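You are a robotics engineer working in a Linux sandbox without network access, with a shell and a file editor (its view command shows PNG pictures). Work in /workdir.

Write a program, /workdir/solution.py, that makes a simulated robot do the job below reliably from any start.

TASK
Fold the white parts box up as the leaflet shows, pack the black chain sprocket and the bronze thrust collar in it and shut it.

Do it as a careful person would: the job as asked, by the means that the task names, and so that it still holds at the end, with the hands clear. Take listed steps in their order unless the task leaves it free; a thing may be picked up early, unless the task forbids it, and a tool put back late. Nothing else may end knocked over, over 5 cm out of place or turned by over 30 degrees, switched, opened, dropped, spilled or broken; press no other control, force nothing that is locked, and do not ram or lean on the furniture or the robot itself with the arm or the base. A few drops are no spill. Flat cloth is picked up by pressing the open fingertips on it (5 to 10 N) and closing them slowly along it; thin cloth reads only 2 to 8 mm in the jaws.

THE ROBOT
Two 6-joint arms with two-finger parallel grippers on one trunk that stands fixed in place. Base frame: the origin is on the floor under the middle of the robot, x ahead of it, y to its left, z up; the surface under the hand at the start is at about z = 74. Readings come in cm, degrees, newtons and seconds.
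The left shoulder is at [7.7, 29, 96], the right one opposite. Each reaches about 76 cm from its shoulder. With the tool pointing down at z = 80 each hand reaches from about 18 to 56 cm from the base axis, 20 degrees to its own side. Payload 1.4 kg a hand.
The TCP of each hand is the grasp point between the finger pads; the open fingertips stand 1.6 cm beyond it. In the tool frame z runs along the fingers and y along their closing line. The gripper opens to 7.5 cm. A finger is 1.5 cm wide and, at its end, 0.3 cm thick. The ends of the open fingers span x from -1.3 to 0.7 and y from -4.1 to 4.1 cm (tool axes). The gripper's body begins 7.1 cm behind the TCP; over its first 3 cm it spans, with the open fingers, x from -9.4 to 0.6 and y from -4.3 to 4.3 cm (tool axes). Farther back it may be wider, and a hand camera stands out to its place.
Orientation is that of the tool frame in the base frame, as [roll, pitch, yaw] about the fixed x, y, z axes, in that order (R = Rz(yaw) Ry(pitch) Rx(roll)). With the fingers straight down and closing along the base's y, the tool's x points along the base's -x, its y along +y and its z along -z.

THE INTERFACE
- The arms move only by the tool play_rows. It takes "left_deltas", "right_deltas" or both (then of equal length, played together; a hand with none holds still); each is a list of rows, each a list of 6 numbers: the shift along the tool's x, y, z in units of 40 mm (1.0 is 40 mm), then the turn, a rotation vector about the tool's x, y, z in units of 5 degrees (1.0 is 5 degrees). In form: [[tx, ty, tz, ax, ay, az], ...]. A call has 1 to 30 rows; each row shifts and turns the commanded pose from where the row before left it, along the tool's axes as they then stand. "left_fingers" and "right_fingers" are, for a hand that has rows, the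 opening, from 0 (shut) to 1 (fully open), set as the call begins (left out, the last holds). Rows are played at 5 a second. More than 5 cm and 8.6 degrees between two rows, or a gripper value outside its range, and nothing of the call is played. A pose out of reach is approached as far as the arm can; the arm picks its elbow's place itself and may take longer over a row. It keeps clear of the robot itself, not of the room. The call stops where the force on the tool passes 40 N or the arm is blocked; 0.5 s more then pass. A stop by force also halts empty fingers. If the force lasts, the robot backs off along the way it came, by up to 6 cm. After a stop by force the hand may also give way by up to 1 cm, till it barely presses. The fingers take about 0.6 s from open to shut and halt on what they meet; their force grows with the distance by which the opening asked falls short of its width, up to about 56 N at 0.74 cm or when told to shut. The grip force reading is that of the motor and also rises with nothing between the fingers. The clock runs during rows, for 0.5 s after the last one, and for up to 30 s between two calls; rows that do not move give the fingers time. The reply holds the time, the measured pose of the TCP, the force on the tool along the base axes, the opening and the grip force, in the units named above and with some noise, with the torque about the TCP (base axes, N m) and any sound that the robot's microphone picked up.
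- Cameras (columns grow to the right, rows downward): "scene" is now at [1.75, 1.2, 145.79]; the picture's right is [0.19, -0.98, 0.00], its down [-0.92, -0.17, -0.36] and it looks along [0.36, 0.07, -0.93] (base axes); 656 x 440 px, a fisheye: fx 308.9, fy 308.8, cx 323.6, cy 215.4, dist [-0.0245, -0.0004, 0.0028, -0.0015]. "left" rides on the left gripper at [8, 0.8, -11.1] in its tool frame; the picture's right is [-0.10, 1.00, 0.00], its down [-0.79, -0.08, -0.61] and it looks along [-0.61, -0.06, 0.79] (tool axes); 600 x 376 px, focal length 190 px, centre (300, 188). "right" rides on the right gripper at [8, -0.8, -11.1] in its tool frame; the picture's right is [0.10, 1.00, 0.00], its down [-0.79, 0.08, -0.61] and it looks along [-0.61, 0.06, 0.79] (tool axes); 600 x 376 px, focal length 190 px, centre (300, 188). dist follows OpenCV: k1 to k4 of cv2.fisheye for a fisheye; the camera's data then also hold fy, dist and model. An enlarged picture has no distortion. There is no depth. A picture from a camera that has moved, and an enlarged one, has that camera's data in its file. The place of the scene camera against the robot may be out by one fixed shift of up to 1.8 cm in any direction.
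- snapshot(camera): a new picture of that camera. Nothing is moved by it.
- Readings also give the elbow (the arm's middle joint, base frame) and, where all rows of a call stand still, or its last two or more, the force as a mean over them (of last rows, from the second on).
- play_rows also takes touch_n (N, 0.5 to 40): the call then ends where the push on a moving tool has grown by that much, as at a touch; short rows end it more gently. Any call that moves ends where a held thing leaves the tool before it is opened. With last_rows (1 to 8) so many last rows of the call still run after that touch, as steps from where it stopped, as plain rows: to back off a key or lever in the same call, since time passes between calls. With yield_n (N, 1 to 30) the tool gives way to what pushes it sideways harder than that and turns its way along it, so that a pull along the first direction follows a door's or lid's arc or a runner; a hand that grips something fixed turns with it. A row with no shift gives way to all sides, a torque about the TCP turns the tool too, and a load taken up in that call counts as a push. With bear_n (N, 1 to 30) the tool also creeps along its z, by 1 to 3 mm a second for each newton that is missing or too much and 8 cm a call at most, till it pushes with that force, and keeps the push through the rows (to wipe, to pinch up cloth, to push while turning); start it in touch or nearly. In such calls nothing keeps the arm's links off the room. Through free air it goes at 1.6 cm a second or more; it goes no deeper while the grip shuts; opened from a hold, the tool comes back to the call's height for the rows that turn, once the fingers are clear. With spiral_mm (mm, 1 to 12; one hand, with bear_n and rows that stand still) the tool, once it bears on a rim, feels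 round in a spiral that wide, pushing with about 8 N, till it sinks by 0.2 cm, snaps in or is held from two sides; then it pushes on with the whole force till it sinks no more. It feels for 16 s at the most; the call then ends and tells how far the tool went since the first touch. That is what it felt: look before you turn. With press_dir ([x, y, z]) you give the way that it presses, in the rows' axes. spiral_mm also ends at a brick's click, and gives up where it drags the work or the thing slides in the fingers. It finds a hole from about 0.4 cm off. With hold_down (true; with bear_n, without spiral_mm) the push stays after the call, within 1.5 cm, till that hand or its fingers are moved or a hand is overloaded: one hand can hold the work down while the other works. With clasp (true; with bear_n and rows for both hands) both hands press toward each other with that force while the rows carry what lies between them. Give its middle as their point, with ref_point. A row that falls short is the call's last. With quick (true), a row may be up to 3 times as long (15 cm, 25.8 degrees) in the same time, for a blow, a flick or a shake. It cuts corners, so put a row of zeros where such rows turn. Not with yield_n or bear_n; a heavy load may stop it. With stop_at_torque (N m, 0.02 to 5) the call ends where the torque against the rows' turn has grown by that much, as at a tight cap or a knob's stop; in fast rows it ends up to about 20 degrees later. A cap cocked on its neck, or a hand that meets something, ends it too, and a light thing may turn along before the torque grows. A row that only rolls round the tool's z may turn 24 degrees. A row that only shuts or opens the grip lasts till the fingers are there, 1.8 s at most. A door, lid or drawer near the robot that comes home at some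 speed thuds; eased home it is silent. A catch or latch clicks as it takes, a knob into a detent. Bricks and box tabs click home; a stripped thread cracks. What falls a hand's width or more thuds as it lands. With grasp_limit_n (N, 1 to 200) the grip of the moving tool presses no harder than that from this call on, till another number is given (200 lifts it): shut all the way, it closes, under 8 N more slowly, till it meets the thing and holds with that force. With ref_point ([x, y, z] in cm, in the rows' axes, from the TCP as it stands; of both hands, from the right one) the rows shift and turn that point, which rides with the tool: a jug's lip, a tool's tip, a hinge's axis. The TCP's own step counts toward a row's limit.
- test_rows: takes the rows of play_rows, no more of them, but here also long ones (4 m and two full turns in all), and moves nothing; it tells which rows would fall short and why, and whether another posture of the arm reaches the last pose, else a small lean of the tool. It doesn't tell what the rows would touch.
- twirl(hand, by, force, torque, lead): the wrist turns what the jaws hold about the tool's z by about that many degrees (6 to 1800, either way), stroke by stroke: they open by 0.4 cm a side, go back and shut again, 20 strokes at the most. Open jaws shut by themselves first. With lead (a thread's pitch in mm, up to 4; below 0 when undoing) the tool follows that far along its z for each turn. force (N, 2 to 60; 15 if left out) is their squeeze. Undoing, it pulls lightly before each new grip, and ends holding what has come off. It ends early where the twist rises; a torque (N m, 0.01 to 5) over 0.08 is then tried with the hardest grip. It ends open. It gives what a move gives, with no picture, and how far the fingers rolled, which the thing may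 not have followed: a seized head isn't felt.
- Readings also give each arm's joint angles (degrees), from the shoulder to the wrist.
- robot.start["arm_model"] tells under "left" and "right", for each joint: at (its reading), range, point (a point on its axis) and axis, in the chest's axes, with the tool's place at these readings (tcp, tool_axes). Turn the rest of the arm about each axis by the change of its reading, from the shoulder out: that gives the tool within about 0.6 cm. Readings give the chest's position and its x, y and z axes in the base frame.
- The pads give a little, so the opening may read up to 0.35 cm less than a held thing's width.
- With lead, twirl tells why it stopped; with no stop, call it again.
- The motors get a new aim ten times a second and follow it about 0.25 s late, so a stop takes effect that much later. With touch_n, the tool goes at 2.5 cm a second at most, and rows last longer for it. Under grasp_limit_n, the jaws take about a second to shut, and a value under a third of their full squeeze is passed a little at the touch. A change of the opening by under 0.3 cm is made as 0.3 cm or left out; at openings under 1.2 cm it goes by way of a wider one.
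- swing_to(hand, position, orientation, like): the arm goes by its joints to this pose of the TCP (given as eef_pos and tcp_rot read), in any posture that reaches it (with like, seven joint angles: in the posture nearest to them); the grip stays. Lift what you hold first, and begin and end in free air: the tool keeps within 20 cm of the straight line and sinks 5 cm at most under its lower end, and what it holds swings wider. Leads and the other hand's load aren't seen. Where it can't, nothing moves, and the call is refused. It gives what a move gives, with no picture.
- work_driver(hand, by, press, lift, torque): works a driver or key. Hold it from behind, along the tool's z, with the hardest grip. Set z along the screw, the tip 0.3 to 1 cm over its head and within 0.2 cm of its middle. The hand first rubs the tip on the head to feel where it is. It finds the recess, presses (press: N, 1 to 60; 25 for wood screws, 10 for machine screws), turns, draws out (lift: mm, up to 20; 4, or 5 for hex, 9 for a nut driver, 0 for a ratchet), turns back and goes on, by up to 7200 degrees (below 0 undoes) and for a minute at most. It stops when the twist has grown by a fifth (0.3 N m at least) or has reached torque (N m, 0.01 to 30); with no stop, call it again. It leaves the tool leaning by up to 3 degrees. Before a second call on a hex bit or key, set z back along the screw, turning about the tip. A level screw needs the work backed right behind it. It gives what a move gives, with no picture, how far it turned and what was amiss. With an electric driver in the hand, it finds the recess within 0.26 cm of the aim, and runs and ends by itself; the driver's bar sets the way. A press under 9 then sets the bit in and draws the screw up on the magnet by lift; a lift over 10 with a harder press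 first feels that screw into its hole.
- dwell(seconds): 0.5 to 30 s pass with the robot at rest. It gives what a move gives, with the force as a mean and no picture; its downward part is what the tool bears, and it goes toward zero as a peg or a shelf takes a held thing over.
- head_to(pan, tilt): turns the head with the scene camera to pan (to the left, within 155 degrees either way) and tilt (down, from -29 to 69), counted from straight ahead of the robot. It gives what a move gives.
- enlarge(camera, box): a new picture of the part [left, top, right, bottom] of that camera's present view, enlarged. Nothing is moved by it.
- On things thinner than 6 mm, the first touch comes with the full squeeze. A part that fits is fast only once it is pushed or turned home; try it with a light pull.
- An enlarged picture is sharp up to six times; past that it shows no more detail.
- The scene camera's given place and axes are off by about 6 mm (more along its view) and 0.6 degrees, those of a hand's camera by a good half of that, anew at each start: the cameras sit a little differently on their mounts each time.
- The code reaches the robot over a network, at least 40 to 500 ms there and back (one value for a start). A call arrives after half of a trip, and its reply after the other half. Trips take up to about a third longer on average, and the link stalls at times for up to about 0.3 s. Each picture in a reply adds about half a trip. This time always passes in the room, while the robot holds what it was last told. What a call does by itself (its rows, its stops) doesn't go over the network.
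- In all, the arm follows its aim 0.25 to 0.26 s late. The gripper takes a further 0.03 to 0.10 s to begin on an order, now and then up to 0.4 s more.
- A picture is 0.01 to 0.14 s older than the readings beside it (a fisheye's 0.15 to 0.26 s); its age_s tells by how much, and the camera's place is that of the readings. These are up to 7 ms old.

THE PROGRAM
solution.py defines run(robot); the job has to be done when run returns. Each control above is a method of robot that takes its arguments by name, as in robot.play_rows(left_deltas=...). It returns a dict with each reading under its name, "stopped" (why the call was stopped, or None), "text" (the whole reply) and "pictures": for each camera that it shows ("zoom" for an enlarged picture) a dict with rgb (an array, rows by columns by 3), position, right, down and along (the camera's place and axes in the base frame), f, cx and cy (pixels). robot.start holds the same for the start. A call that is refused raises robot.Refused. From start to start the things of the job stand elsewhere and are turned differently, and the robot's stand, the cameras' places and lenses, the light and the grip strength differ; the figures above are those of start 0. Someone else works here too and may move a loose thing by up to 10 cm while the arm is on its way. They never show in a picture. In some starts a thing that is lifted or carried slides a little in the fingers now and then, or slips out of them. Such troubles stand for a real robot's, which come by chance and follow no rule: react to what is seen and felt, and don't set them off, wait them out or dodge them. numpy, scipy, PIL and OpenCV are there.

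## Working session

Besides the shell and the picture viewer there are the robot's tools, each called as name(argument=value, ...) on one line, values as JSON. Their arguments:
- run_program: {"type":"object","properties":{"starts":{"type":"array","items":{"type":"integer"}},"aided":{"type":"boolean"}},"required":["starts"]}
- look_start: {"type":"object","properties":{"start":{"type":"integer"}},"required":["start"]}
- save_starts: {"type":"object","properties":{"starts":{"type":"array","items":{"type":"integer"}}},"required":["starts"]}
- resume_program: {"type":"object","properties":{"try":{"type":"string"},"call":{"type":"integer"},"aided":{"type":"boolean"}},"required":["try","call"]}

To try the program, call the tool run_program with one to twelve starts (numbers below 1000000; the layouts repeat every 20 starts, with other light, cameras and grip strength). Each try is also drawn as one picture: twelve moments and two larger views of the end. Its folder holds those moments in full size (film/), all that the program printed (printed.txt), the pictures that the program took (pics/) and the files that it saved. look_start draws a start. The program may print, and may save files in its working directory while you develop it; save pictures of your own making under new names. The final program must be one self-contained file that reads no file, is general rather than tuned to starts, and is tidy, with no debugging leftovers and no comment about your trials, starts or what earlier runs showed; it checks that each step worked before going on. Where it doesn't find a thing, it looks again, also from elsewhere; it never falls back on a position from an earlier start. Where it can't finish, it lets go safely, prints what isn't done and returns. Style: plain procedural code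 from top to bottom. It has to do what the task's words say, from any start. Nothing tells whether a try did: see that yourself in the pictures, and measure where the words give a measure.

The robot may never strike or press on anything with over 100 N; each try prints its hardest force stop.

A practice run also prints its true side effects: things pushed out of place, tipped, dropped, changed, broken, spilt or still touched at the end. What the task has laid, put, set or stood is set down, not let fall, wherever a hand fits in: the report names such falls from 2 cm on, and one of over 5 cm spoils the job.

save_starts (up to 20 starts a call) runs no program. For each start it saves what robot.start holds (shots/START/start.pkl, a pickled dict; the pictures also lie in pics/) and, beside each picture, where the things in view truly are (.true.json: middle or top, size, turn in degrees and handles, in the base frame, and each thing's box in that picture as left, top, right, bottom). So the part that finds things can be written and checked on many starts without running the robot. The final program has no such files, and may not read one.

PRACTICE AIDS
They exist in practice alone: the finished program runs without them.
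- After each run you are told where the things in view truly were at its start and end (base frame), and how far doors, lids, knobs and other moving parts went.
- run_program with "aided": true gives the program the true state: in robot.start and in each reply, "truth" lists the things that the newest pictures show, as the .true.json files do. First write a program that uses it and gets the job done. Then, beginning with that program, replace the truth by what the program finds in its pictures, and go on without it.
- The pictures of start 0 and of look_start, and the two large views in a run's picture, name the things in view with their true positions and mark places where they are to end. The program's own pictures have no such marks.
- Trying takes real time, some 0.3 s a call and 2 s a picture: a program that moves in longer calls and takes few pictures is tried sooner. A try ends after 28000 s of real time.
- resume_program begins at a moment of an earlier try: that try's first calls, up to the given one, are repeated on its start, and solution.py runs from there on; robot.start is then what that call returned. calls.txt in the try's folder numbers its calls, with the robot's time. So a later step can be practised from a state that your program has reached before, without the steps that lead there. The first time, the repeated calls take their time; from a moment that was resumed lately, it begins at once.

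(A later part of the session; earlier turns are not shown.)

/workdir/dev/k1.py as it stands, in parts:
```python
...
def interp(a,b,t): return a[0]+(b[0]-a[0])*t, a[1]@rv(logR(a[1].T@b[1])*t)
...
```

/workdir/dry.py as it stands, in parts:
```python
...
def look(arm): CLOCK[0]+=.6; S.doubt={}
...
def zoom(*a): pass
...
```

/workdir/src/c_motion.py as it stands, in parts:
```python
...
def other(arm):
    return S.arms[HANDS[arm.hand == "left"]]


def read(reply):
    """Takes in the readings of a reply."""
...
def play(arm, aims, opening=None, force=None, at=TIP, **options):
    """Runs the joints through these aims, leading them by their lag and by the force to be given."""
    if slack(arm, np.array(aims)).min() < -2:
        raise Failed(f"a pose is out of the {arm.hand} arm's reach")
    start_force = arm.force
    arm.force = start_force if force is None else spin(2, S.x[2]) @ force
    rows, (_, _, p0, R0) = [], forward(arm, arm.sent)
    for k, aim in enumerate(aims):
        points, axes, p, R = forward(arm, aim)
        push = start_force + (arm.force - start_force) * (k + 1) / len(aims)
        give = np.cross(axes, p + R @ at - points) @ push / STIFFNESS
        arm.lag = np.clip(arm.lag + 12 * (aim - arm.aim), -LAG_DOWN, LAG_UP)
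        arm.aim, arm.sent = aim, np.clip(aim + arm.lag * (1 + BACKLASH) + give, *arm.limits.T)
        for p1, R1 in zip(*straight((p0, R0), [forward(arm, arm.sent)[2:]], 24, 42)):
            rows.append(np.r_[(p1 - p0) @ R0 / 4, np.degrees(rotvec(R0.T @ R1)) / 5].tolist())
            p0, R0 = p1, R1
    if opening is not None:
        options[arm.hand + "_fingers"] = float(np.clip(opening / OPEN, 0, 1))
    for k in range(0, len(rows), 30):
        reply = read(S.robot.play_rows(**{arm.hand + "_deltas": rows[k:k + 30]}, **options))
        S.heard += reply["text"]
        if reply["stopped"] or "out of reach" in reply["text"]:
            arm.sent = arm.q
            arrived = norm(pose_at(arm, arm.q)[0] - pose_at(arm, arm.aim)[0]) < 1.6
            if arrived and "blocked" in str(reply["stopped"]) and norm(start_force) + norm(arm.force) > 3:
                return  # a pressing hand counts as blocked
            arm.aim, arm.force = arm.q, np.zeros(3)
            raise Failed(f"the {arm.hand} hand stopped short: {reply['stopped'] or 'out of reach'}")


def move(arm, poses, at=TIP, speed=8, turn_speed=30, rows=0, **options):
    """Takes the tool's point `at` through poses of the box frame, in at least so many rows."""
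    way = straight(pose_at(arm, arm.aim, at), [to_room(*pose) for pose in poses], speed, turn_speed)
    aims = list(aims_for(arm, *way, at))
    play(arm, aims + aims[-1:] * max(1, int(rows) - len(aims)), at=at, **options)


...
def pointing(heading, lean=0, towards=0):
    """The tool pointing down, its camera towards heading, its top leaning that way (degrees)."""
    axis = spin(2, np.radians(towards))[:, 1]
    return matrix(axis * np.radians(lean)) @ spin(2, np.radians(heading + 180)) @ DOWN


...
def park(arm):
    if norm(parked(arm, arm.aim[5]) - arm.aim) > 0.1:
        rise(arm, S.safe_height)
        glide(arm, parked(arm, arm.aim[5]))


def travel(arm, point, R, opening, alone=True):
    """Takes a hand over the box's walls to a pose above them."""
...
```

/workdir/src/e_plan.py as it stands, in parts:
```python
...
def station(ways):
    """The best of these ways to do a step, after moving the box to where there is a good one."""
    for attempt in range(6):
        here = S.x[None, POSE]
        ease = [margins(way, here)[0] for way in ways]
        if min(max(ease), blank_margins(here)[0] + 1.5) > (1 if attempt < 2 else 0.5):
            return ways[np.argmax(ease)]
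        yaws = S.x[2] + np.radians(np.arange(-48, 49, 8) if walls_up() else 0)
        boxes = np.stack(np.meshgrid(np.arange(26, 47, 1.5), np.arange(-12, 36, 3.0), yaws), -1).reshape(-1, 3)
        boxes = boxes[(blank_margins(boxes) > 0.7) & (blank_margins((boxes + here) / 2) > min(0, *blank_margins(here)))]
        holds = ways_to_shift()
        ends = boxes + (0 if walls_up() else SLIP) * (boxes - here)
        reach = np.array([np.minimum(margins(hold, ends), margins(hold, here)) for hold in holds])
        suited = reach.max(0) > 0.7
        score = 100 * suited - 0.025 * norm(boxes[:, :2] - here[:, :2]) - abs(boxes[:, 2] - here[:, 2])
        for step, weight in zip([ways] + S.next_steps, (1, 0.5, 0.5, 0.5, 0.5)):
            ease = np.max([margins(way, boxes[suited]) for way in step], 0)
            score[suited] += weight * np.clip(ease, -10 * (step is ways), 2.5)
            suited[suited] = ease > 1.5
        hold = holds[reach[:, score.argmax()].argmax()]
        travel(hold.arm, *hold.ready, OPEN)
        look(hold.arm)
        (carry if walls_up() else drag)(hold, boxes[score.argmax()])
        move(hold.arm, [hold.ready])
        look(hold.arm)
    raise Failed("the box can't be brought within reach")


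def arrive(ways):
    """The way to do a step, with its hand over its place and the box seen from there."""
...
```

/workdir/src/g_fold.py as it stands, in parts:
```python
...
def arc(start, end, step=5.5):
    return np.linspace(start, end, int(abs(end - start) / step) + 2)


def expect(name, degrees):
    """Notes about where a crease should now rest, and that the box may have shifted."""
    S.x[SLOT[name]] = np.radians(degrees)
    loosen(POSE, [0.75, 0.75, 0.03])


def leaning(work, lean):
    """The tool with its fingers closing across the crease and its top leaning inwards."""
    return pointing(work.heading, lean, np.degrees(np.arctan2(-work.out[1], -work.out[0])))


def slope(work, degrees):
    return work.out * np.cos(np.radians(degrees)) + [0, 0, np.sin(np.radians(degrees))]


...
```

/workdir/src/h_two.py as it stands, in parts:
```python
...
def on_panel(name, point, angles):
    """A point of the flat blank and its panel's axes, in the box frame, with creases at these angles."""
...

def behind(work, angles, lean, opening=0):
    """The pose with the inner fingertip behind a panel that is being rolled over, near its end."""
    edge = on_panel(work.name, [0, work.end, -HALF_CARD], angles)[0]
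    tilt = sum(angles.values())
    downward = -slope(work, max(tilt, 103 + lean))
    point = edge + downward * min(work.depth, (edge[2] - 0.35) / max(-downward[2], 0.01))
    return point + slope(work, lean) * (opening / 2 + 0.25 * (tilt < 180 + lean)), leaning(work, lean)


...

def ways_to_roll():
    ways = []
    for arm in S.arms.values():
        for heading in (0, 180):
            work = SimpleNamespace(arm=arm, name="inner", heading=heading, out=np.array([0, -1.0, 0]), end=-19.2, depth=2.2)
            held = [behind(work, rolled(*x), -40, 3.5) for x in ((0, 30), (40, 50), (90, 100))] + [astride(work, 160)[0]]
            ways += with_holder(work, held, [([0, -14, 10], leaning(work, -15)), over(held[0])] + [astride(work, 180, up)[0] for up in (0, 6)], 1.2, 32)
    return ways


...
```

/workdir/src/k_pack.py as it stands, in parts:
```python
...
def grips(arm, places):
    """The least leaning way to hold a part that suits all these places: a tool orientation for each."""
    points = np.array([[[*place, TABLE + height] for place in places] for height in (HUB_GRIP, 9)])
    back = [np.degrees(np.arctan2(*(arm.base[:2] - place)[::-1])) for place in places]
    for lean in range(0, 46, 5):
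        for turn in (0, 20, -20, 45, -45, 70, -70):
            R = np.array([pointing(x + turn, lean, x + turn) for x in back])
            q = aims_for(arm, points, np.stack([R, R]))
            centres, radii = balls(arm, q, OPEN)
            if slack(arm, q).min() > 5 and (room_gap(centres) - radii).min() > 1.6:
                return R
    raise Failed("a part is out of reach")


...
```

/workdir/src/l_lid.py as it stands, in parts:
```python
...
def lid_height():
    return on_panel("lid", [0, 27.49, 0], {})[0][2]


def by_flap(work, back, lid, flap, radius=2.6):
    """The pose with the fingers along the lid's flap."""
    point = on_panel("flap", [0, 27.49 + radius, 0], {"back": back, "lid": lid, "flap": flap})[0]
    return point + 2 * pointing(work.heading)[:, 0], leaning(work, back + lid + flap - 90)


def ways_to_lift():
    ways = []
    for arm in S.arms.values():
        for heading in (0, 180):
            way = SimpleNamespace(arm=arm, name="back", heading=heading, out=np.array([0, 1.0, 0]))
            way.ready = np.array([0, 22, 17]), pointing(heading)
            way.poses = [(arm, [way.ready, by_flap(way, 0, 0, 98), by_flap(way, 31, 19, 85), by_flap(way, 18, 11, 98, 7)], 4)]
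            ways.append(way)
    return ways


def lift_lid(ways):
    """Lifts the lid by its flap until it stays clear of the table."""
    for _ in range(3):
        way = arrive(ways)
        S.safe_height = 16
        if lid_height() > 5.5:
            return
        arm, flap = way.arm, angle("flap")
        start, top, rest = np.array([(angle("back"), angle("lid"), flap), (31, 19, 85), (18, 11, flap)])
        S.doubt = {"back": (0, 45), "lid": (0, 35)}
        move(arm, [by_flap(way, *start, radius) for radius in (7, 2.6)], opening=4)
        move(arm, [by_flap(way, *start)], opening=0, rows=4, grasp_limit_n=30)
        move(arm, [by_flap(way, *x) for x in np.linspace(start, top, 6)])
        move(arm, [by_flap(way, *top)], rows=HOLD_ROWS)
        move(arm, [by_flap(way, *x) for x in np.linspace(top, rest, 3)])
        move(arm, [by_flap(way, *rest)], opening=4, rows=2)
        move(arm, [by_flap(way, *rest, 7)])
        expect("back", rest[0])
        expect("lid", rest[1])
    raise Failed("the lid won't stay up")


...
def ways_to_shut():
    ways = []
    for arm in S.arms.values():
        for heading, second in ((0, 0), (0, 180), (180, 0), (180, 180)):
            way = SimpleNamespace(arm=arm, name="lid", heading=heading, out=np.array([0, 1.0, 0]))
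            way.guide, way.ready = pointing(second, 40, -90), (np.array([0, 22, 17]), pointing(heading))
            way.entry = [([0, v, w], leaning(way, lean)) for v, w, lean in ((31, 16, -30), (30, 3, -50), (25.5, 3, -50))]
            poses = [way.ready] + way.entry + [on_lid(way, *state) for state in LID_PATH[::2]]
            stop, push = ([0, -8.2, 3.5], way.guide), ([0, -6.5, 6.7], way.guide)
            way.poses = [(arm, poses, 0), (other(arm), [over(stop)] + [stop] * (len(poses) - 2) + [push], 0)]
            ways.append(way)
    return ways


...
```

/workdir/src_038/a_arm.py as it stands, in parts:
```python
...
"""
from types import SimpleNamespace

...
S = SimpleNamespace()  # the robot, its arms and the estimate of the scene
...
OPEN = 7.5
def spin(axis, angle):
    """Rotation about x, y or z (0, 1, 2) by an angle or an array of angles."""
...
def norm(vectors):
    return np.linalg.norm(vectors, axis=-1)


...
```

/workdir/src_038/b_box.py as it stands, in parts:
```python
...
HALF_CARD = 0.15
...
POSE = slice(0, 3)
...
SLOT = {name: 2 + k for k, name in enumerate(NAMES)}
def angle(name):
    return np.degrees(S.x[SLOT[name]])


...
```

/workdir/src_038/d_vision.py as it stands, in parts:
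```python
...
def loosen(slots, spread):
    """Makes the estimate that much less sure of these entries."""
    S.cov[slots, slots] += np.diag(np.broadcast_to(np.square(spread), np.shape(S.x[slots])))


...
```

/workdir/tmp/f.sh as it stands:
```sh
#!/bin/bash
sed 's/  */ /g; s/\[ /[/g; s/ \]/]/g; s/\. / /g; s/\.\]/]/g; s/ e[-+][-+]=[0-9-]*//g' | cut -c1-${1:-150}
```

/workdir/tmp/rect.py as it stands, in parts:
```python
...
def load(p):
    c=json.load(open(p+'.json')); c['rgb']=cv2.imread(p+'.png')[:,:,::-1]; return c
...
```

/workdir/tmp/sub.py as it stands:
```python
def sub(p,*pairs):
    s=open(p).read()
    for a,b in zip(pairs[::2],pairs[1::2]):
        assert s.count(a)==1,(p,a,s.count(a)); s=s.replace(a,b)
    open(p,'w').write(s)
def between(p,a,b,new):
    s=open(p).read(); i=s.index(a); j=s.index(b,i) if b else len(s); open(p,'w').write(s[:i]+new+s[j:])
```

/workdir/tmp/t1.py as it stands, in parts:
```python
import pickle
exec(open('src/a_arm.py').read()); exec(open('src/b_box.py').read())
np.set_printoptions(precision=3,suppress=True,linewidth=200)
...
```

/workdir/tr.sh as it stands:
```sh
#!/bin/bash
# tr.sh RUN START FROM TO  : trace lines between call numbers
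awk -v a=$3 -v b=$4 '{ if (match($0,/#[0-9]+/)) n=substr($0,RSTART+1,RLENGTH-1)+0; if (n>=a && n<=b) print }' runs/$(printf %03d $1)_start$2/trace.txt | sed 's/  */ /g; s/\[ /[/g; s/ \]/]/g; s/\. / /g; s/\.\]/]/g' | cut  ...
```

View /workdir/tmp/a.png

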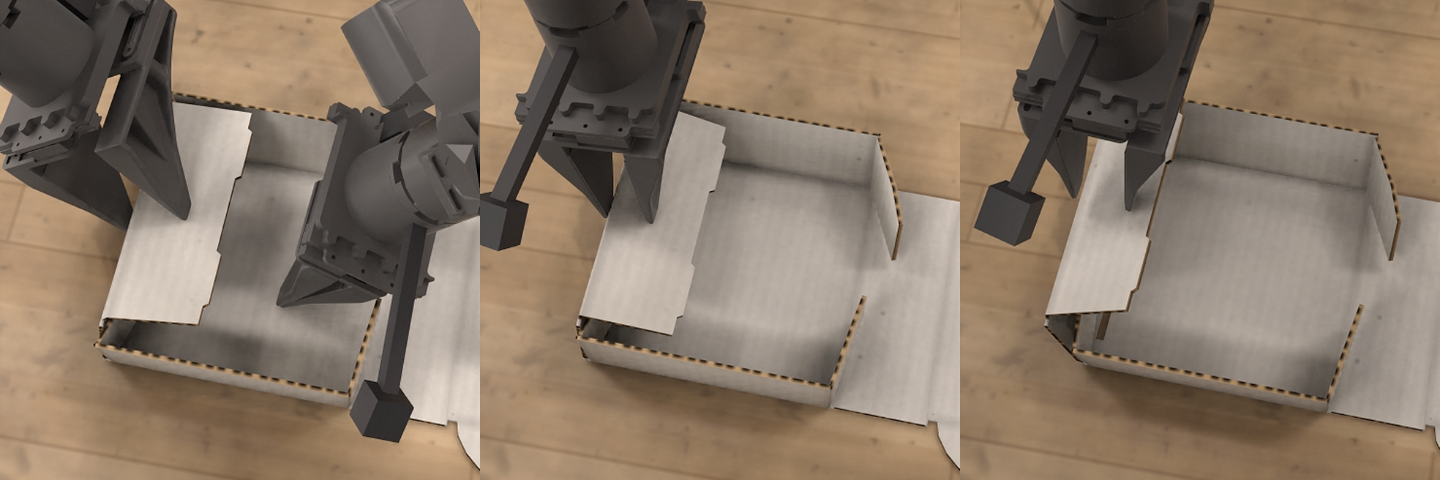

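```bash
cd /workdir && grep -n "CHECKPOINT" runs/039_start{0,18,4,8}/trace.txt | sed 's/  */ /g' | grep -E "POINT (11|12|13|14)" | cut -c1-200; echo; ./tr.sh 39 18 455 520 230 | tmp/f.sh 200 | grep -v -E "park|rise" | head -60
```

```text
runs/039_start0/trace.txt:483:== 907 #455 CHECKPOINT 11 inner=22 flap=97 s-=74 w-=90 e--=82 e-+=70 s+=77 w+=94 e+-=83 e++=65 B[36.7, 9.9, 74.2],0,0
runs/039_start0/trace.txt:521:== 984 #494 CHECKPOINT 12 inner=22 s-=74 e--=82 e-+=70 s+=79 w+=94 e+-=83 e++=65 B[32.1, 6.0, 74.1],0,0
runs/039_start0/trace.txt:638:== 1228 #614 CHECKPOINT 13 inner=22 back=12 flap=96 s-=74 w-=90 e--=82 e-+=70 s+=76 w+=94 e++=69 B[31.8, 5.6, 74.1],0,0
runs/039_start0/trace.txt:664:== 1274 #640 CHECKPOINT 14 back=74 lid=6 flap=96 s-=71 w-=90 e--=82 e-+=84 s+=72 w+=94 e+-=80 e++=84 B[32.3, -3.1, 74.1],0,0
runs/039_start18/trace.txt:469:== 937 #430 CHECKPOINT 11 front=50 inner=50 flap=95 s-=78 w-=91 e--=85 e-+=68 s+=76 w+=95 e+-=84 e++=81 B[43.9, 17.8, 74.2],156,0
runs/039_start18/trace.txt:507:== 1011 #469 CHECKPOINT 12 front=50 top=14 inner=50 s-=79 e--=86 e-+=68 s+=76 w+=95 e+-=84 e++=81 B[35.0, 5.3, 74.1],156,0
runs/039_start18/trace.txt:600:== 1201 #562 CHECKPOINT 13 front=49 top=14 inner=50 back=11 flap=96 w-=91 e-+=70 s+=76 w+=95 e+-=84 e++=81 B[33.1, -5.2, 74.1],-180,0
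runs/039_start18/trace.txt:626:== 1248 #587 CHECKPOINT 14 front=50 top=15 inner=51 back=6 lid=-3 s-=77 w-=91 e--=86 e-+=70 s+=76 e+-=84 e++=81 B[33.0, -7.6, 74.1],179,0
runs/039_start4/trace.txt:512:== 928 #481 CHECKPOINT 11 flap=98 s-=75 w-=93 e--=83 e-+=82 s+=80 w+=91 e+-=83 e++=81 B[44.3, 25.7, 74.2],21,0
runs/039_start4/trace.txt:628:== 1101 #586 CHECKPOINT 12 front=50 top=11 inner=28 s-=75 e--=84 e-+=82 s+=78 w+=91 e+-=78 e++=81 B[31.0, 5.2, 74.1],-16,0
runs/039_start4/trace.txt:751:== 1347 #706 CHECKPOINT 13 front=52 top=11 inner=28 flap=98 w-=92 e--=83 e-+=82 w+=91 e+-=84 e++=80 B[32.5, 1.9, 74.1],-7,0
runs/039_start4/trace.txt:777:== 1391 #731 CHECKPOINT 14 front=54 top=12 inner=30 s-=75 w-=92 e--=83 e-+=82 s+=80 e+-=84 e++=80 B[33.8, 6.4, 74.1],-10,0
runs/039_start8/trace.txt:556:== 1198 #508 CHECKPOINT 11 top=12 inner=25 flap=96 s-=70 w-=95 e-+=83 s+=76 w+=90 e++=82 B[35.5, 4.4, 74.2],-12,0
runs/039_start8/trace.txt:603:== 1296 #551 CHECKPOINT 12 front=40 top=13 inner=48 s-=70 e--=83 e-+=82 s+=76 w+=90 e+-=84 e++=82 B[33.5, 5.9, 74.2],-13,0
runs/039_start8/trace.txt:712:== 1563 #662 CHECKPOINT 13 front=26 top=13 inner=48 flap=96 w-=95 e--=83 e-+=82 w+=90 e+-=83 B[32.1, -2.6, 74.1],-12,0
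runs/039_start8/trace.txt:738:== 1616 #687 CHECKPOINT 14 front=27 top=13 inner=49 s-=70 w-=95 e--=83 e-+=82 s+=76 e+-=83 e++=82 B[33.7, 2.8, 74.1],-13,0

#455 travel:9 r [-0 0 10] d [1.1 -0.2 -0.9] F [2 4 -1] op 7.50 g 0 front=50 top=14 inner=50 s-=79 s+=76 w+=95 B[35.0, 5.3, 74.1],156,0
 look 63 #456 r ok=True 105/0.82 dpose [-0.1 0.2] 0.0 {} 0.1s front=50 top=14 inner=50 s-=79 w-=91 s+=76 w+=95 B[35.0, 5.3, 74.1],156,0
#457 travel:9 r [-18.7 29.5 9] d [0.1 -0.2 -0.1] F [-5 -2 0] op 7.50 g 0 front=50 top=14 inner=50 flap=95 s-=79 w-=91 w+=95 B[35.0, 5.3, 74.1],156,0
#459 take:10 r [-18.4 29.2 6] d [0 -0.4 0.2] F [-0 0 2] op 7.50 g 0 front=50 top=14 inner=50 flap=95 s-=79 w-=91 w+=95 B[35.0, 5.3, 74.1],156,0
#461 take:10 r [-18.4 29.2 0.5] d [-0 -0.4 0.2] F [-1 1 2] op 7.50 g 0 front=50 top=14 inner=50 flap=95 s-=79 w-=91 w+=95 B[35.0, 5.3, 74.1],156,0
#462 take:12 r [-18.3 29.6 0.3] d [-0.3 -0.3 0.3] F [-3 -2 1] op 3.10 g 44 front=50 top=14 inner=50 flap=95 s-=79 w-=91 w+=95 B[35.0, 5.3, 74.1],156,0
#463 take:13 r [-18.4 29.2 2] d [0.3 -0.2 -0.5] F [1 2 -4] op 3.08 g 43 front=50 top=14 inner=50 flap=95 s-=79 w-=91 w+=95 B[35.0, 5.3, 74.1],156,0
#465 pack:8 r [3.2 1 7.5] d [1 -0.4 -0.1] F [2 9 -2] op 3.08 g 43 front=50 top=14 inner=50 s-=79 s+=76 w+=95 B[35.0, 5.3, 74.1],156,0
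#466 touch_down:2 r [3.2 1 1.8] d [0.9 -0.4 -0.1] F [0 -0 1] op 3.08 g 43 front=50 top=14 inner=50 s-=79 s+=76 w+=95 B[35.0, 5.3, 74.1],156,0
#467 touch_down:3 r [3.2 1 0.8] d [1 -0.4 0.4] F [0 1 8] op 3.08 g 43 front=50 top=14 inner=50 s-=79 s+=76 w+=95 B[35.0, 5.3, 74.1],156,0
#468 set_down:4 r [3.2 1 0.8] d [1 -0.4 0.4] F [1 -0 5] op 4.47 g 0 front=50 top=14 inner=50 s-=79 s+=76 w+=95 B[35.0, 5.3, 74.1],156,0
#469 set_down:5 r [3.2 1 9.3] d [0.9 -0 -0.6] F [-0 -0 -2] op 4.48 g 0 front=50 top=14 inner=50 s-=79 s+=76 w+=95 B[35.0, 5.3, 74.1],156,0
== 1011 #469 pack front=50 top=14 inner=50 s-=79 s+=76 w+=95 B[35.0, 5.3, 74.1],156,0
== 1011 #469 CHECKPOINT 12 front=50 top=14 inner=50 s-=79 s+=76 w+=95 B[35.0, 5.3, 74.1],156,0
#471 travel:9 l [8 -0 9] d [-0 0.7 -0.6] F [-0 0 2] op 7.50 g 0 front=50 top=14 inner=50 s-=79 s+=76 w+=95 B[35.0, 5.3, 74.1],156,0
 look 64 #472 l ok=True 130/0.82 dpose [-0.1 0.2] 0.1 {} 0.1s front=50 top=14 inner=50 s-=79 s+=76 w+=95 B[35.0, 5.3, 74.1],156,0
#473 carry:2 l [8 -0 3.2] d [0.1 0.8 -0.5] F [-0 -0 2] op 5.14 g 0 front=50 top=14 inner=50 s-=79 s+=76 w+=95 B[35.0, 5.3, 74.1],156,0
#474 carry:3 l [8 -0 3.2] d [-0.3 0.9 -0.5] F [0 -1 6] op 0.22 g 44 front=50 top=14 inner=50 s-=79 s+=89 w+=95 B[34.9, 5.3, 74.1],156,0
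#475 carry:7 l [8 0 3.2] d [-0 0.2 -0.3] F [2 -7 1] op 0.22 g 44 front=49 top=14 inner=50 s-=79 s+=89 w+=95 B[31.8, -8.6, 74.1],-180,0
#476 carry:8 l [8 0 3.2] d [0.1 0.4 -0.1] F [1 -7 1] op 4.02 g 0 front=49 top=14 inner=50 s-=79 s+=77 w+=95 B[31.8, -8.7, 74.1],-179,0
== 1029 #476 carry [32 -9 -3.1] front=49 top=14 inner=50 s-=79 s+=77 w+=95 B[31.8, -8.7, 74.1],-179,0
#477 station:23 l [8 0 9] d [0.2 0.2 -0.8] F [-1 -0 -2] op 4.02 g 0 front=49 top=14 inner=50 s-=79 s+=77 w+=95 B[31.8, -8.7, 74.1],-179,0
 look 65 #478 l ok=True 112/0.74 dpose [-0.1 0.2] -0.7 {} 0.2s front=49 top=14 inner=50 s-=79 s+=77 w+=95 B[31.8, -8.7, 74.1],-179,0
#480 travel:9 r [-0 22 17] d [0.1 -0.1 -0.1] F [-0 1 2] op 7.48 g 0 inner=50 flap=95 s-=79 w-=91 s+=77 w+=95 B[31.8, -8.7, 74.1],-179,0
 look 66 #481 r ok=True 232/0.76 dpose [-0 0.2] -0.6 {} 0.1s inner=50 flap=95 s-=79 w-=91 s+=77 w+=95 B[31.8, -8.7, 74.1],-179,0
#482 lift_lid:10 r [2 27.2 2.8] d [0.1 -0.2 -0.1] F [-0 -1 3] op 4.01 g 0 front=49 flap=95 s-=79 w-=91 s+=77 w+=95 B[31.8, -8.7, 74.1],-179,0
#483 lift_lid:11 r [2 27.2 2.8] d [0.1 0.1 -0.1] F [-2 -3 4] op 0.24 g 28 front=49 flap=96 s-=79 w-=91 s+=77 w+=95 B[31.8, -8.5, 74.2],-180,0
 >> stopped in row 12 (right hand): the held thing left the tool; the commanded pose is now the measured one
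#484 lift_lid:12 r [2 19.7 15.7] d [0 0 0] F [1 1 -0] op 0.00 g 43 STOP inner=50 back=4 flap=90 s-=79 w-=91 s+=77 w+=95 B[32.1, -6.8, 74.1],-178,0
== 1049 #486 let_go front=49 top=14 inner=50 back=4 flap=90 s-=79 w-=91 s+=77 w+=95 B[32.1, -6.8, 74.1],-178,0
 look 67 #488 s ok=False 0/0.00 dpose [-3.1 -10.1] -18.4 {'back': -3.6, 'flap': 5.5} 0.8s front=49 top=14 inner=50 back=4 flap=90 s-=79 w-=91 s+=77 w+=95 B[32.1, -6.8, 74.1],-178,0
VISION RESET
#491 travel:9 r [-0 22 17] d [-0 -0.2 -0.2] F [-1 -0 3] op 7.50 g 0 inner=50 back=4 flap=90 s-=79 w-=91 s+=77 w+=95 B[32.1, -6.8, 74.1],-178,0
 look 68 #492 r ok=True 230/0.75 dpose [0.1 0.2] -0.5 {'lid': -3.7} 0.4s inner=50 back=4 flap=90 s-=79 w-=91 s+=77 w+=95 B[32.1, -6.8, 74.1],-178,0
#493 lift_lid:10 r [2 27.4 3.7] d [0.1 0 -0.1] F [-0 -1 1] op 4.11 g 0 front=49 back=4 flap=90 s-=79 w-=91 s+=77 w+=95 B[32.1, -6.8, 74.1],-178,0
#494 lift_lid:11 r [2 27.4 3.7] d [0.1 0.2 -0.1] F [-1 -1 2] op 0.24 g 31 front=49 back=4 flap=87 s-=79 w-=91 s+=77 w+=95 B[32.1, -6.8, 74.1],-178,0
#495 lift_lid:12 r [2 19.7 15.8] d [-0.1 -0.3 -0.4] F [4 3 -2] op 0.23 g 30 inner=50 back=32 lid=11 flap=90 s-=78 w-=91 s+=76 w+=95 B[32.2, -5.2, 74.4],-178,2
#496 lift_lid:13 r [2 19.7 15.8] d [-0.1 -0.3 -0.3] F [4 4 -2] op 0.23 g 30 inner=50 back=32 lid=10 flap=90 s-=78 w-=91 s+=76 w+=95 B[32.2, -5.2, 74.5],-178,2
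#497 lift_lid:14 r [2 24.2 11.1] d [-0.1 -0.1 -0.1] F [-4 -3 -1] op 0.23 g 31 inner=50 back=22 lid=6 flap=89 s-=78 w-=91 s+=76 w+=95 B[32.5, -6.4, 74.2],-179,0
#498 lift_lid:15 r [2 24.2 11.1] d [-0.1 -0 -0.1] F [-5 -3 -1] op 4.03 g 0 inner=50 back=6 lid=-2 flap=89 s-=78 w-=91 s+=76 w+=95 B[32.5, -6.4, 74.1],-179,0
#499 lift_lid:16 r [2 22.2 15] d [-0 0.1 -0.1] F [-1 1 -4] op 4.03 g 0 inner=50 back=6 lid=-2 flap=89 s-=78 w-=91 s+=76 w+=95 B[32.5, -6.4, 74.1],-179,0
#501 travel:9 r [-0 22 17] d [0 0.1 -0] F [-1 -0 -2] op 7.50 g 0 inner=50 back=6 lid=-2 flap=89 s-=78 w-=91 s+=76 w+=95 B[32.5, -6.4, 74.1],-179,0
 look 69 #502 r ok=True 224/0.75 dpose [0.1 -0.1] 0.1 {'back': -6.6, 'lid': 9.5, 's-': 2.4} 0.5s inner=50 back=6 lid=-2 flap=89 s-=78 w-=91 s+=76 w+=95 B[32.5, -6.4, 74.1],-179,0
VISION RESET
#503 lift_lid:10 r [2 27.2 4.5] d [0.2 -0.1 -0.2] F [-0 -1 2] op 4.00 g 0 front=49 back=6 lid=-2 flap=89 s-=78 w-=91 s+=76 w+=95 B[32.5, -6.4, 74.1],-179,0
#504 lift_lid:11 r [2 27.2 4.5] d [0.2 0 -0.3] F [-2 -2 2] op 0.24 g 29 front=49 back=6 lid=-2 flap=89 s-=78 w-=91 s+=76 w+=95 B[32.4, -6.4, 74.2],-179,0
#505 lift_lid:12 r [2 19.7 15.8] d [-0.1 -0.3 -0.4] F [4 4 -2] op 0.23 g 29 inner=50 back=34 lid=10 flap=89 s-=78 w-=91 s+=76 w+=95 B[32.6, -5.3, 74.2],-179,1
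#506 lift_lid:13 r [2 19.7 15.8] d [-0 -0.3 -0.3] F [4 4 -2] op 0.23 g 29 inner=50 back=34 lid=10 flap=89 s-=78 w-=91 s+=76 w+=95 B[32.6, -5.3, 74.3],-179,1
#507 lift_lid:14 r [2 24.2 11.1] d [0.1 -0 -0.1] F [-4 -3 -1] op 0.23 g 29 inner=50 back=23 lid=5 flap=90 s-=78 w-=91 s+=76 w+=95 B[32.7, -6.2, 74.2],-179,0
#508 lift_lid:15 r [2 24.2 11.1] d [-0.1 -0 -0] F [-4 -2 -1] op 4.03 g 0 inner=50 back=8 lid=-2 flap=90 s-=78 w-=91 s+=76 w+=95 B[32.7, -6.2, 74.1],-179,0
#509 lift_lid:16 r [2 22.1 15] d [0 0.1 0] F [0 1 -2] op 4.03 g 0 inner=50 back=8 lid=-2 flap=90 s-=78 w-=91 s+=76 w+=95 B[32.7, -6.2, 74.1],-179,0
#511 travel:9 r [-0 22 17] d [-0 0.2 -0.1] F [0 -0 -2] op 7.50 g 0 inner=50 back=8 lid=-2 flap=90 s-=78 w-=91 s+=76 w+=95 B[32.7, -6.2, 74.1],-179,0
 look 70 #512 r ok=True 219/0.71 dpose [0.2 -0.1] -0.2 {'back': -8.1, 'lid': 12.2, 's-': 2.1} 0.5s inner=50 back=8 lid=-2 flap=90 s-=78 w-=91 s+=76 w+=95 B[32.7, -6.2, 74.1],-179,0
VISION RESET
#513 lift_lid:10 r [2 27 5.2] d [0.1 -0.2 -0.2] F [-0 -1 3] op 4.01 g 0 front=49 back=8 lid=-2 flap=90 s-=78 w-=91 s+=76 w+=95 B[32.7, -6.2, 74.1],-179,0
#514 lift_lid:11 r [2 27 5.2] d [-0 0 -0.2] F [-1 -1 2] op 0.24 g 29 front=49 back=8 lid=-2 flap=91 s-=78 w-=91 s+=76 w+=95 B[32.7, -6.1, 74.2],-179,0
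#515 lift_lid:12 r [2 19.7 15.8] d [-0.2 -0.1 -0.4] F [4 3 -1] op 0.23 g 29 inner=50 back=36 lid=10 flap=89 s-=77 w-=91 s+=76 w+=95 B[32.7, -5.4, 74.2],-179,0
#516 lift_lid:13 r [2 19.7 15.8] d [-0.1 -0.2 -0.3] F [4 3 -1] op 0.24 g 28 inner=50 back=36 lid=10 flap=89 s-=77 w-=91 s+=76 w+=95 B[32.7, -5.4, 74.2],-179,0
#517 lift_lid:14 r [2 24.1 11.1] d [0.1 -0.1 -0.2] F [-4 -2 -0] op 0.24 g 29 inner=50 back=23 lid=4 flap=92 s-=77 w-=91 s+=76 w+=95 B[32.7, -5.9, 74.2],-179,0
#518 lift_lid:15 r [2 24.1 11.1] d [0 -0.1 -0.2] F [-4 -2 -0] op 4.03 g 0 inner=50 back=10 lid=-2 flap=92 s-=77 w-=91 s+=76 w+=95 B[32.7, -5.9, 74.1],-179,0
```

```bash
cd /workdir && ./tr.sh 39 0 264 285 230 | tmp/f.sh 170 | head -32; ./tr.sh 39 4 268 285 230 | tmp/f.sh 170 | head -20; head -40 runs/039_start14/trace.txt | tmp/f.sh 200 | tail -22; python3 -c "
import json
for t in json.load(open('shots/0/pics/000_scene.true.json'))['things']:
    if 'lid' in t['name'] or 'inner' in t['name'] or t['name']=='white parts box': print(t)"
```

```text
 look 37 #264 l ok=True 154/0.94 dpose [0.7 0.1] -0.4 {} 0.6s s-=76 s+=79 B[34.3, 9.0, 74.2],-4,0
== 552 #264 fold_ear 85 s-=76 s+=79 B[34.3, 9.0, 74.2],-4,0
== 552 #264 CHECKPOINT 7 s-=76 s+=79 B[34.3, 9.0, 74.2],-4,0
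#265 park:3 l [-9.7 30.6 23.8] d [0.1 -0.4 0.3] F [4 1 2] op 7.45 g 0 inner=22 s-=76 s+=79 B[34.3, 9.0, 74.2],-4,0
#266 travel:9 r [0 -14 10] d [-0.5 0.3 -0.1] F [-4 -2 -0] op 7.49 g 0 inner=22 s-=76 s+=79 B[34.3, 9.0, 74.2],-4,0
 look 38 #267 r ok=True 233/0.95 dpose [0.7 0.2] -0.5 {} 0.1s inner=22 s-=76 s+=79 B[34.3, 9.0, 74.2],-4,0
#268 travel:6 l [-9.5 27 23.7] d [-0.2 -0.3 0.2] F [3 0 1] op 7.45 g 0 inner=22 s-=76 s+=79 B[34.3, 9.0, 74.2],-4,0
#269 travel:9 l [-2 6 8] d [-0 -0.3 0] F [0 1 2] op 3.85 g 0 inner=22 s-=76 s+=79 B[34.3, 9.0, 74.2],-4,0
#270 touch_down:2 l [-2 1.2 1.3] d [0 -0.3 0.1] F [-1 1 5] op 0.00 g 1 inner=22 s-=75 s+=82 B[34.9, 8.8, 74.2],-5,0
#271 touch_down:3 l [-2 1.2 0.3] d [-0 0.1 0.3] F [-4 1 19] op 0.00 g 0 inner=22 s-=75 s+=91 B[35.6, 8.7, 74.1],-4,0
 >> stopped in row 11 (right hand): the force on the tool passed its limit at 40 N (the readings are from after the stop); the commanded pose is now the measured one
#272 roll_front:7 r [-0.3 -21.1 1.6] d [0 0 0] F [-0 0 1] op 4.50 g 0 STOP inner=22 s-=75 s+=91 B[35.6, 8.7, 74.1],-4,0
#273 let_go:6 r [-0.3 -21.1 1.6] d [0 1 1.1] F [-2 -1 6] op 7.45 g 0 inner=22 s-=75 s+=91 B[35.6, 8.7, 74.1],-4,0
#274 let_go:7 r [-0.3 -23.6 4.7] d [-0.4 0.3 0.4] F [-0 0 -2] op 7.49 g 0 inner=22 s-=75 s+=91 B[35.6, 8.7, 74.1],-4,0
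#275 rise:5 r [-0.3 -23.6 9] d [0.3 0.4 0.6] F [-0 1 -3] op 7.49 g 0 inner=22 s-=75 s+=91 B[35.6, 8.7, 74.1],-4,0
#277 let_go:6 l [-2 1.2 0.3] d [-0 -1.5 1.5] F [-1 1 12] op 3.92 g 0 inner=22 s-=75 s+=79 B[35.6, 8.8, 74.1],-5,0
#278 let_go:7 l [-2 3.3 3.7] d [-0.3 -0.6 0.1] F [-1 -1 -4] op 4.00 g 0 inner=22 s-=75 s+=77 B[35.9, 9.8, 74.2],-4,0
#279 rise:5 l [-2 3.3 9] d [0 -0.6 0.2] F [-1 -1 -3] op 4.00 g 0 inner=22 s-=75 s+=77 B[35.9, 9.8, 74.2],-4,0
== 581 #280 let_go inner=22 s-=75 s+=77 B[35.9, 9.8, 74.2],-4,0
 look 39 #282 s ok=True 225/0.87 dpose [0.7 0.2] 0.4 {'e-+': 10.9, 'e++': 15.6} 0.2s inner=22 s-=75 s+=77 B[35.9, 9.8, 74.2],-4,0
VISION RESET
#285 travel:9 r [0 -14 10] d [-0.3 0.3 -0.2] F [-4 -3 0] op 7.49 g 0 inner=22 s-=75 s+=77 B[35.9, 9.8, 74.2],-4,0
 look 38 #268 l ok=True 160/0.93 dpose [-0.2 -0.3] 0.2 {} 0.6s s-=75 s+=80 B[35.1, 6.2, 74.2],6,0
== 538 #268 fold_ear 85 s-=75 s+=80 B[35.1, 6.2, 74.2],6,0
== 538 #268 CHECKPOINT 7 s-=75 s+=80 B[35.1, 6.2, 74.2],6,0
#269 travel:9 l [8 0 9] d [-0.3 -0.2 0.2] F [-5 4 -0] op 7.46 g 0 inner=20 s-=75 s+=80 B[35.1, 6.2, 74.2],6,0
 look 39 #270 l ok=True 119/0.92 dpose [-0.2 -0.2] 0.2 {} 0.1s inner=20 s-=75 s+=80 B[35.1, 6.2, 74.2],6,0
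#271 carry:2 l [8 0 3.2] d [-0.1 -0.2 0.2] F [-0 0 1] op 5.34 g 0 inner=20 s-=75 s+=80 B[35.1, 6.2, 74.2],6,0
#272 carry:3 l [8 0 3.2] d [-0 -0 -0.1] F [1 -2 4] op 0.22 g 55 inner=20 s-=75 s+=91 B[35.4, 6.3, 74.1],6,0
#273 carry:7 l [8 0 3.2] d [0 0.1 -0] F [-5 3 1] op 0.22 g 55 inner=20 s-=75 s+=91 B[35.5, 6.5, 74.2],6,0
#274 carry:8 l [8 0 3.2] d [-0 0 -0] F [1 -1 0] op 4.00 g 0 inner=20 s-=75 s+=80 B[35.5, 6.5, 74.2],6,0
== 549 #274 carry [35 6 0.1] inner=20 s-=75 s+=80 B[35.5, 6.5, 74.2],6,0
#275 station:23 l [8 0 9] d [-0 0.3 -0.5] F [1 -1 -3] op 4.00 g 0 inner=20 s-=75 s+=80 B[35.5, 6.5, 74.2],6,0
 look 40 #276 l ok=True 116/0.87 dpose [-0.2 -0.2] 0.2 {} 0.2s inner=20 s-=75 s+=80 B[35.5, 6.5, 74.2],6,0
#277 travel:9 l [8 0 9] d [0 0.3 -0] F [-5 3 -2] op 7.49 g 0 inner=20 s-=75 s+=80 B[35.5, 6.5, 74.2],6,0
 look 41 #278 l ok=True 100/0.87 dpose [-0.2 -0.2] 0.2 {} 0.1s inner=20 s-=75 s+=80 B[35.5, 6.5, 74.2],6,0
#279 carry:2 l [8 0 3.2] d [0.2 0.1 0.2] F [-0 -0 1] op 5.15 g 0 inner=20 s-=75 s+=80 B[35.5, 6.5, 74.2],6,0
#280 carry:3 l [8 0 3.2] d [0.2 0.4 0.1] F [0 -1 5] op 0.22 g 55 inner=20 s-=75 s+=91 B[36.0, 6.6, 74.1],7,0
#281 carry:7 l [8 0 3.2] d [0.5 0.7 0.1] F [4 0 4] op 0.22 g 55 inner=20 s-=75 s+=91 B[35.9, 6.5, 74.2],7,0
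#282 carry:8 l [8 0 3.2] d [0.6 0.9 0.1] F [-0 0 -0] op 4.00 g 0 inner=20 s-=75 s+=80 B[35.9, 6.5, 74.2],7,0
== 559 #282 carry [35 6 0.1] inner=20 s-=75 s+=80 B[35.9, 6.5, 74.2],7,0
#283 station:23 l [8 0 9] d [-0 0.4 -0.5] F [0 0 -4] op 4.00 g 0 inner=20 s-=75 s+=80 B[35.9, 6.5, 74.2],7,0
#11 calibrate:6 l [-2.5 -1.9 10] d [-0.1 0.1 -0.1] F [-4 -2 -1] op 7.50 g 0 B[32.9, 12.2, 74.1],-37,0
 look 3 #12 l ok=True 167/1.00 dpose [0.3 0.1] -0.5 {} 0.2s B[32.9, 12.2, 74.1],-37,0
#13 calibrate:6 l [-6.4 1.6 8] d [0 -0.1 0] F [-4 -1 0] op 7.50 g 0 B[32.9, 12.2, 74.1],-37,0
 look 4 #14 l ok=True 107/0.94 dpose [0.2 0.1] -0.5 {} 0.2s B[32.9, 12.2, 74.1],-37,0
#15 park:3 l [-21.6 19.4 23.8] d [-0.3 -0.1 0.3] F [1 -0 -2] op 7.50 g 0 B[32.9, 12.2, 74.1],-37,0
#16 calibrate:6 r [6.4 -11.9 13] d [-1.1 -0.3 0.1] F [-0 -4 -0] op 7.50 g 0 B[32.9, 12.2, 74.1],-37,0
 look 5 #17 r ok=True 203/1.00 dpose [0 -0.1] -0.9 {} 0.3s B[32.9, 12.2, 74.1],-37,0
#18 calibrate:6 r [10.7 -12 10] d [-0.2 -0.1 -0.3] F [0 5 -0] op 7.50 g 0 B[32.9, 12.2, 74.1],-37,0
 look 6 #19 r ok=True 86/0.99 dpose [0 -0.2] -0.9 {} 0.3s B[32.9, 12.2, 74.1],-37,0
#20 calibrate:6 r [3.9 -9.7 10] d [0.2 0 -0.2] F [2 6 -1] op 7.50 g 0 B[32.9, 12.2, 74.1],-37,0
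 look 7 #21 r ok=True 203/1.00 dpose [0 -0.2] -0.8 {} 0.1s B[32.9, 12.2, 74.1],-37,0
#22 calibrate:6 r [6.1 -14.3 8] d [0 0.1 0.1] F [0 -6 0] op 7.50 g 0 B[32.9, 12.2, 74.1],-37,0
 look 8 #23 r ok=True 94/0.96 dpose [-0 -0.4] -0.9 {} 0.1s B[32.9, 12.2, 74.1],-37,0
#24 park:3 r [26.4 -44.6 23.6] d [0.2 -0.3 0.2] F [4 2 1] op 7.50 g 0 B[32.9, 12.2, 74.1],-37,0
room 18.5 -39.0 [60.75 9.75 74] 22.594296 [-0.18 -0.98 0] [array([23.53, -14.35]), array([47.4 , -5.07])] [[24.3, -14.6], [48.2, -5.2]]
mount [-0.03 -0.1 0.13] [-0.15 0.06 0.13] [1.35 -1.22 -0.29 -0.44 1.88 1.19]
mount [0.43 0.13 -0.16] [0.53 0.15 -0.16] [-0.56 -0.86 0.06 1.2 1.14 -1.24]
== 49 #26 let_go B[32.9, 12.2, 74.1],-37,0
 look 9 #28 s ok=True 259/0.96 dpose [-0 -0.4] -0.9 {} 0.3s B[32.9, 12.2, 74.1],-37,0
== 55 #32 let_go B[32.9, 12.2, 74.1],-37,0
 look 10 #34 s ok=True 259/0.96 dpose [-0 -0.4] -0.8 {} 0.3s B[32.9, 12.2, 74.1],-37,0
== 58 #36 end B[32.9, 12.2, 74.1],-37,0
{'name': 'white parts box', 'centre': [39.0, 14.9, 74.1], 'size': [15.3, 15.3, 0.3], 'yaw': 6.0, 'tilt': 0, 'foot_top_z': [74.0, 74.3], 'box': [268, 149, 332, 203]}
{'name': 'white parts box inner wall', 'centre': [40.9, -1.6, 74.1], 'handles': [[41.1, -3.5, 74.1]], 'moves': 'turns', 'axis': [-0.99, -0.11, 0.0], 'pivot': [40.6, 1.1, 74.1], 'now': -0.0, 'shut_open': [90.0, 0.0], 'box': [351, 154, 374, 204]}
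{'name': 'white parts box left lid wing', 'centre': [27.5, 34.4, 74.1], 'handles': [[25.6, 35.5, 74.1]], 'moves': 'turns', 'axis': [-0.11, 0.99, 0.0], 'pivot': [29.6, 34.3, 74.1], 'now': 0.0, 'shut_open': [90.0, 0.0], 'box': [201, 194, 246, 213]}
{'name': 'white parts box lid', 'centre': [36.8, 35.1, 74.1], 'moves': 'turns', 'axis': [0.99, 0.11, 0.0], 'pivot': [37.6, 28.0, 74.1], 'now': 0.0, 'shut_open': [90.0, 0.0], 'box': [199, 147, 257, 197]}
```

```bash
cd /workdir && cp -r src src_039 && python3 - <<'E'
exec(open('tmp/sub.py').read())
sub('src/c_motion.py','''        options[arm.hand + "_fingers"] = float(np.clip(opening / OPEN, 0, 1))
''','''        options = {arm.hand + "_fingers": float(np.clip(opening / OPEN, 0, 1)), "grasp_limit_n": 200, **options}
''')
between('src/h_two.py','def ways_to_roll():',None,'''def on_side(way, degrees, up=0):
    """The pose with the other hand's fingers astride a side wall."""
    (heading, lean, v), s = way.grip, way.side
    R = spin(1, s * np.radians(90 - degrees)) @ pointing(heading, lean, 90)
    return on_panel(("side", s), [s * 10.7, v, 0], {("side", s): degrees})[0] - up * R[:, 2], R


ROLL_LEAN, ROLL_OPENING = -40, 5.4


def ways_to_roll():
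    ways = []
    for arm, heading, side, grip in product(S.arms.values(), (0, 180), (-1, 1), ((90, 30, 3), (270, 15, 1))):
        way = SimpleNamespace(arm=arm, name="inner", heading=heading, out=np.array([0, -1.0, 0]), side=side, grip=grip)
        way.ready = np.array([0, -15, 10]), leaning(way, -15)
        poses = [way.ready] + [behind(way, *state) for state in ((0, 18), (45, 30), (90, 60), (90, 100))]
        poses += [astride(way, 180, up)[0] for up in (0, 6)]
        holder = [on_side(way, 77, 5)] + [on_side(way, 77)] * 2 + [on_side(way, 91)] * 3 + [on_side(way, 91, 5)]
        way.poses = [(arm, poses, 3.5), (other(arm), holder, 3)]
        ways.append(way)
    return ways


def roll_front(ways):
    """Raises the front wall and rolls the inner wall down over the ears until its tabs click.

    The other hand holds a side wall upright, as a stop for the front wall.
    """
    way = arrive(ways)
    arm, holder, side = way.arm, other(way.arm), angle(("side", way.side))
    front, roll = angle("front"), angle("top") + angle("inner")
    travel(holder, *on_side(way, side, 5), 4.5, alone=False)
    move(holder, [on_side(way, side)])
    move(holder, [on_side(way, side)], opening=0, rows=4, force=[0, 0, -6])
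    loosen(POSE, [0.5, 0.5, 0.02])
    look(arm)
    point, R = behind(way, front, roll)
    move(arm, [(point + [0, -4, 5], R)], opening=0, rows=6)
    move(arm, [(point + [0, -2.5, 0.3], R), (point, R)], speed=6)
    states = [(x, roll + (x - front) / 4) for x in arc(front, 72, 12)]
    move(arm, [behind(way, *state) for state in states], speed=5)
    move(arm, [behind(way, *states[-1], ROLL_OPENING / 2)], opening=ROLL_OPENING / 2)
    move(arm, [behind(way, *states[-1], ROLL_OPENING)], opening=ROLL_OPENING)
    move(holder, [on_side(way, 91)], speed=2, rows=5)
    zoom()
    for x in arc(min(states[-1][1] + 6, 95), 100, 15):
        move(arm, [behind(way, 90, x, ROLL_OPENING)], speed=4, force=[0, 3, -1])
    zoom()
    for x in (115, 130, 145, 160):
        pose, opening = astride(way, x)
        move(arm, [pose], opening=opening, speed=3, rows=3, force=[0, 5, -3], grasp_limit_n=30)
    zoom()
    move(arm, [astride(way, 180)[0]], opening=0, rows=8)
    zoom()
    move(arm, [astride(way, 180)[0]], force=[0, 0, 0], rows=2)
    move(arm, [astride(way, 180)[0]], opening=3, rows=3)
    move(arm, [astride(way, 180, 6)[0]])
    move(holder, [on_side(way, 90)], opening=3.5, force=[0, 0, 0], rows=3)
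    move(holder, [on_side(way, 90, 5)])
    park(holder)
    zoom()
    for name in ("front", "top", "inner", ("side", -1), ("side", 1), ("ear", -1, -1), ("ear", 1, -1)):
        S.x[SLOT[name]] = np.pi / 2
    expect("front", 90)
''')
between('src/h_two.py','def behind(work','def on_side','''ROLL_GRIP = -17.04  # where on the flat blank the inner wall is pushed


def on_roll(front, roll, v=ROLL_GRIP):
    """A point on the back of the inner wall; roll is the sum of the angles of the wall top's two creases."""
    lead = np.interp(roll, [0, 18, 100, 180], [0, 9, 6, 0])
    return on_panel("inner", [0, v, -HALF_CARD], {"front": front, "top": roll / 2 - lead, "inner": roll / 2 + lead})[0]


def behind(way, front, roll, opening=0):
    """The pose with the inner fingertip behind the inner wall, or under its end while that is low."""
    edge = on_roll(front, roll, -19.2)
    downward = -slope(way, max(front + roll, 103 + ROLL_LEAN))
    point = edge + downward * min(ROLL_GRIP + 19.2, (edge[2] - 0.4) / max(-downward[2], 0.01))
    return point + slope(way, ROLL_LEAN) * (opening / 2 + 0.25 * (front + roll < 140)), leaning(way, ROLL_LEAN)


def astride(way, roll, up=0):
    """The pose and opening with one fingertip on the upright front wall and one on the inner wall."""
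    inner, outer = on_roll(90, roll), on_roll(90, 180) - [0, 0.95, 0]
    _, across, rise = inner - outer
    return ((inner + outer) / 2 + [0, 0, up], leaning(way, -np.degrees(np.arctan2(rise, across)))), norm(inner - outer)


''')
sub('src/h_two.py','''ROLL_LEAN, ROLL_OPENING = -40, 5.4


''','','ROLL_GRIP = -17.04','ROLL_LEAN, ROLL_OPENING = -40, 5.4\nROLL_GRIP = -17.04')
sub('src/a_arm.py','from types import','from itertools import product\nfrom types import')
sub('src/k_pack.py','for lean in range(0, 46, 5):','for lean in sorted(range(-15, 46, 5), key=abs):','.min() > 1.6:','.min() > 1.2:')
sub('src/e_plan.py','''(1 if attempt < 2 else 0.5):''','''(1, 0.7, 0.5)[min(attempt, 2)]:''')
sub('src/l_lid.py','lid_height() > 5.5','lid_height() > 1.8','(18, 11, flap)])','(16, 6, flap)])','''S.doubt = {"back": (0, 45), "lid": (0, 35)}''','''S.doubt = {"back": (0, 30)}''','''        expect("back", rest[0])
        expect("lid", rest[1])
''','''        expect("back", 6)
''','''((31, 16, -30), (30, 3, -50), (25.5, 3, -50))''','''((31, 16, -30), (30, 0.7, -50), (26, 0.7, -50))''','(31, 19, 85), (16','(34, 14, 87), (16','by_flap(way, 31, 19, 85), by_flap(way, 18, 11, 98, 7)','by_flap(way, 34, 14, 87), by_flap(way, 16, 6, 98, 7)')
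E
cat tmp/steps.py tmp/all.sh; python3 dry.py 18 2>&1 | tail -32
```

```text
steps=list_steps()
for k,(do,ways,*goal) in enumerate(steps):
    S.next_steps=[step[1] for step in steps[k+1:]]; do(ways,*goal)
#!/bin/bash
cd /workdir; seq ${1:-0} ${2:-19} | xargs -P2 -I{} sh -c 'python3 dry.py {} > tmp/dry_{}.txt 2>&1'
for n in $(seq ${1:-0} ${2:-19}); do echo "$n: drags $(grep -c ' drag ' tmp/dry_$n.txt) carries $(grep -c ' carry ' tmp/dry_$n.txt) | $(tail -1 tmp/dry_$n.txt)"; grep TIGHT tmp/dry_$n.txt | grep -v "hold_blank 3\|roll_front 14" | sort | uniq | head -4; done
parts [[38.0, -9.0], [51.0, -7.0]] [[50.0, -29.0], [40.0, -29.0]] 70
  drag l to [38. 21.] -160.0
113s 48 fold_flap inner l cpu 0.3
160s 67 fold_flap ('side', -1) l cpu 0.1
206s 85 fold_flap ('side', 1) l cpu 0.2
250s 100 fold_ear ('ear', 1, -1) l cpu 0.2
291s 114 fold_ear ('ear', -1, -1) l cpu 0.2
  carry l to [33.5  9. ] -176.0
349s 136 fold_ear ('ear', 1, 1) r cpu 1.6
388s 150 fold_ear ('ear', -1, 1) r cpu 0.2
  carry l to [33.5  9. ] -176.0
  carry l to [33.5  9. ] -176.0
  carry l to [33.5  9. ] -176.0
  carry l to [33.5  9. ] -176.0
  carry l to [33.5  9. ] -176.0
  carry l to [33.5  9. ] -176.0
Traceback (most recent call last):
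  File "/workdir/dry.py", line 73, in <module>
    exec(sys.argv[2] if len(sys.argv)>2 else open('tmp/steps.py').read())
    ~~~~^^^^^^^^^^^^^^^^^^^^^^^^^^^^^^^^^^^^^^^^^^^^^^^^^^^^^^^^^^^^^^^^^
  File "<string>", line 3, in <module>
  File "/workdir/dry.py", line 44, in g
    t=time.time(); r=f(*a,**k)
                     ~^^^^^^^^
  File "SRC", line 1221, in roll_front
  File "SRC", line 795, in arrive
  File "/workdir/dry.py", line 44, in g
    t=time.time(); r=f(*a,**k)
                     ~^^^^^^^^
  File "SRC", line 788, in station
Failed: the box can't be brought within reach
```

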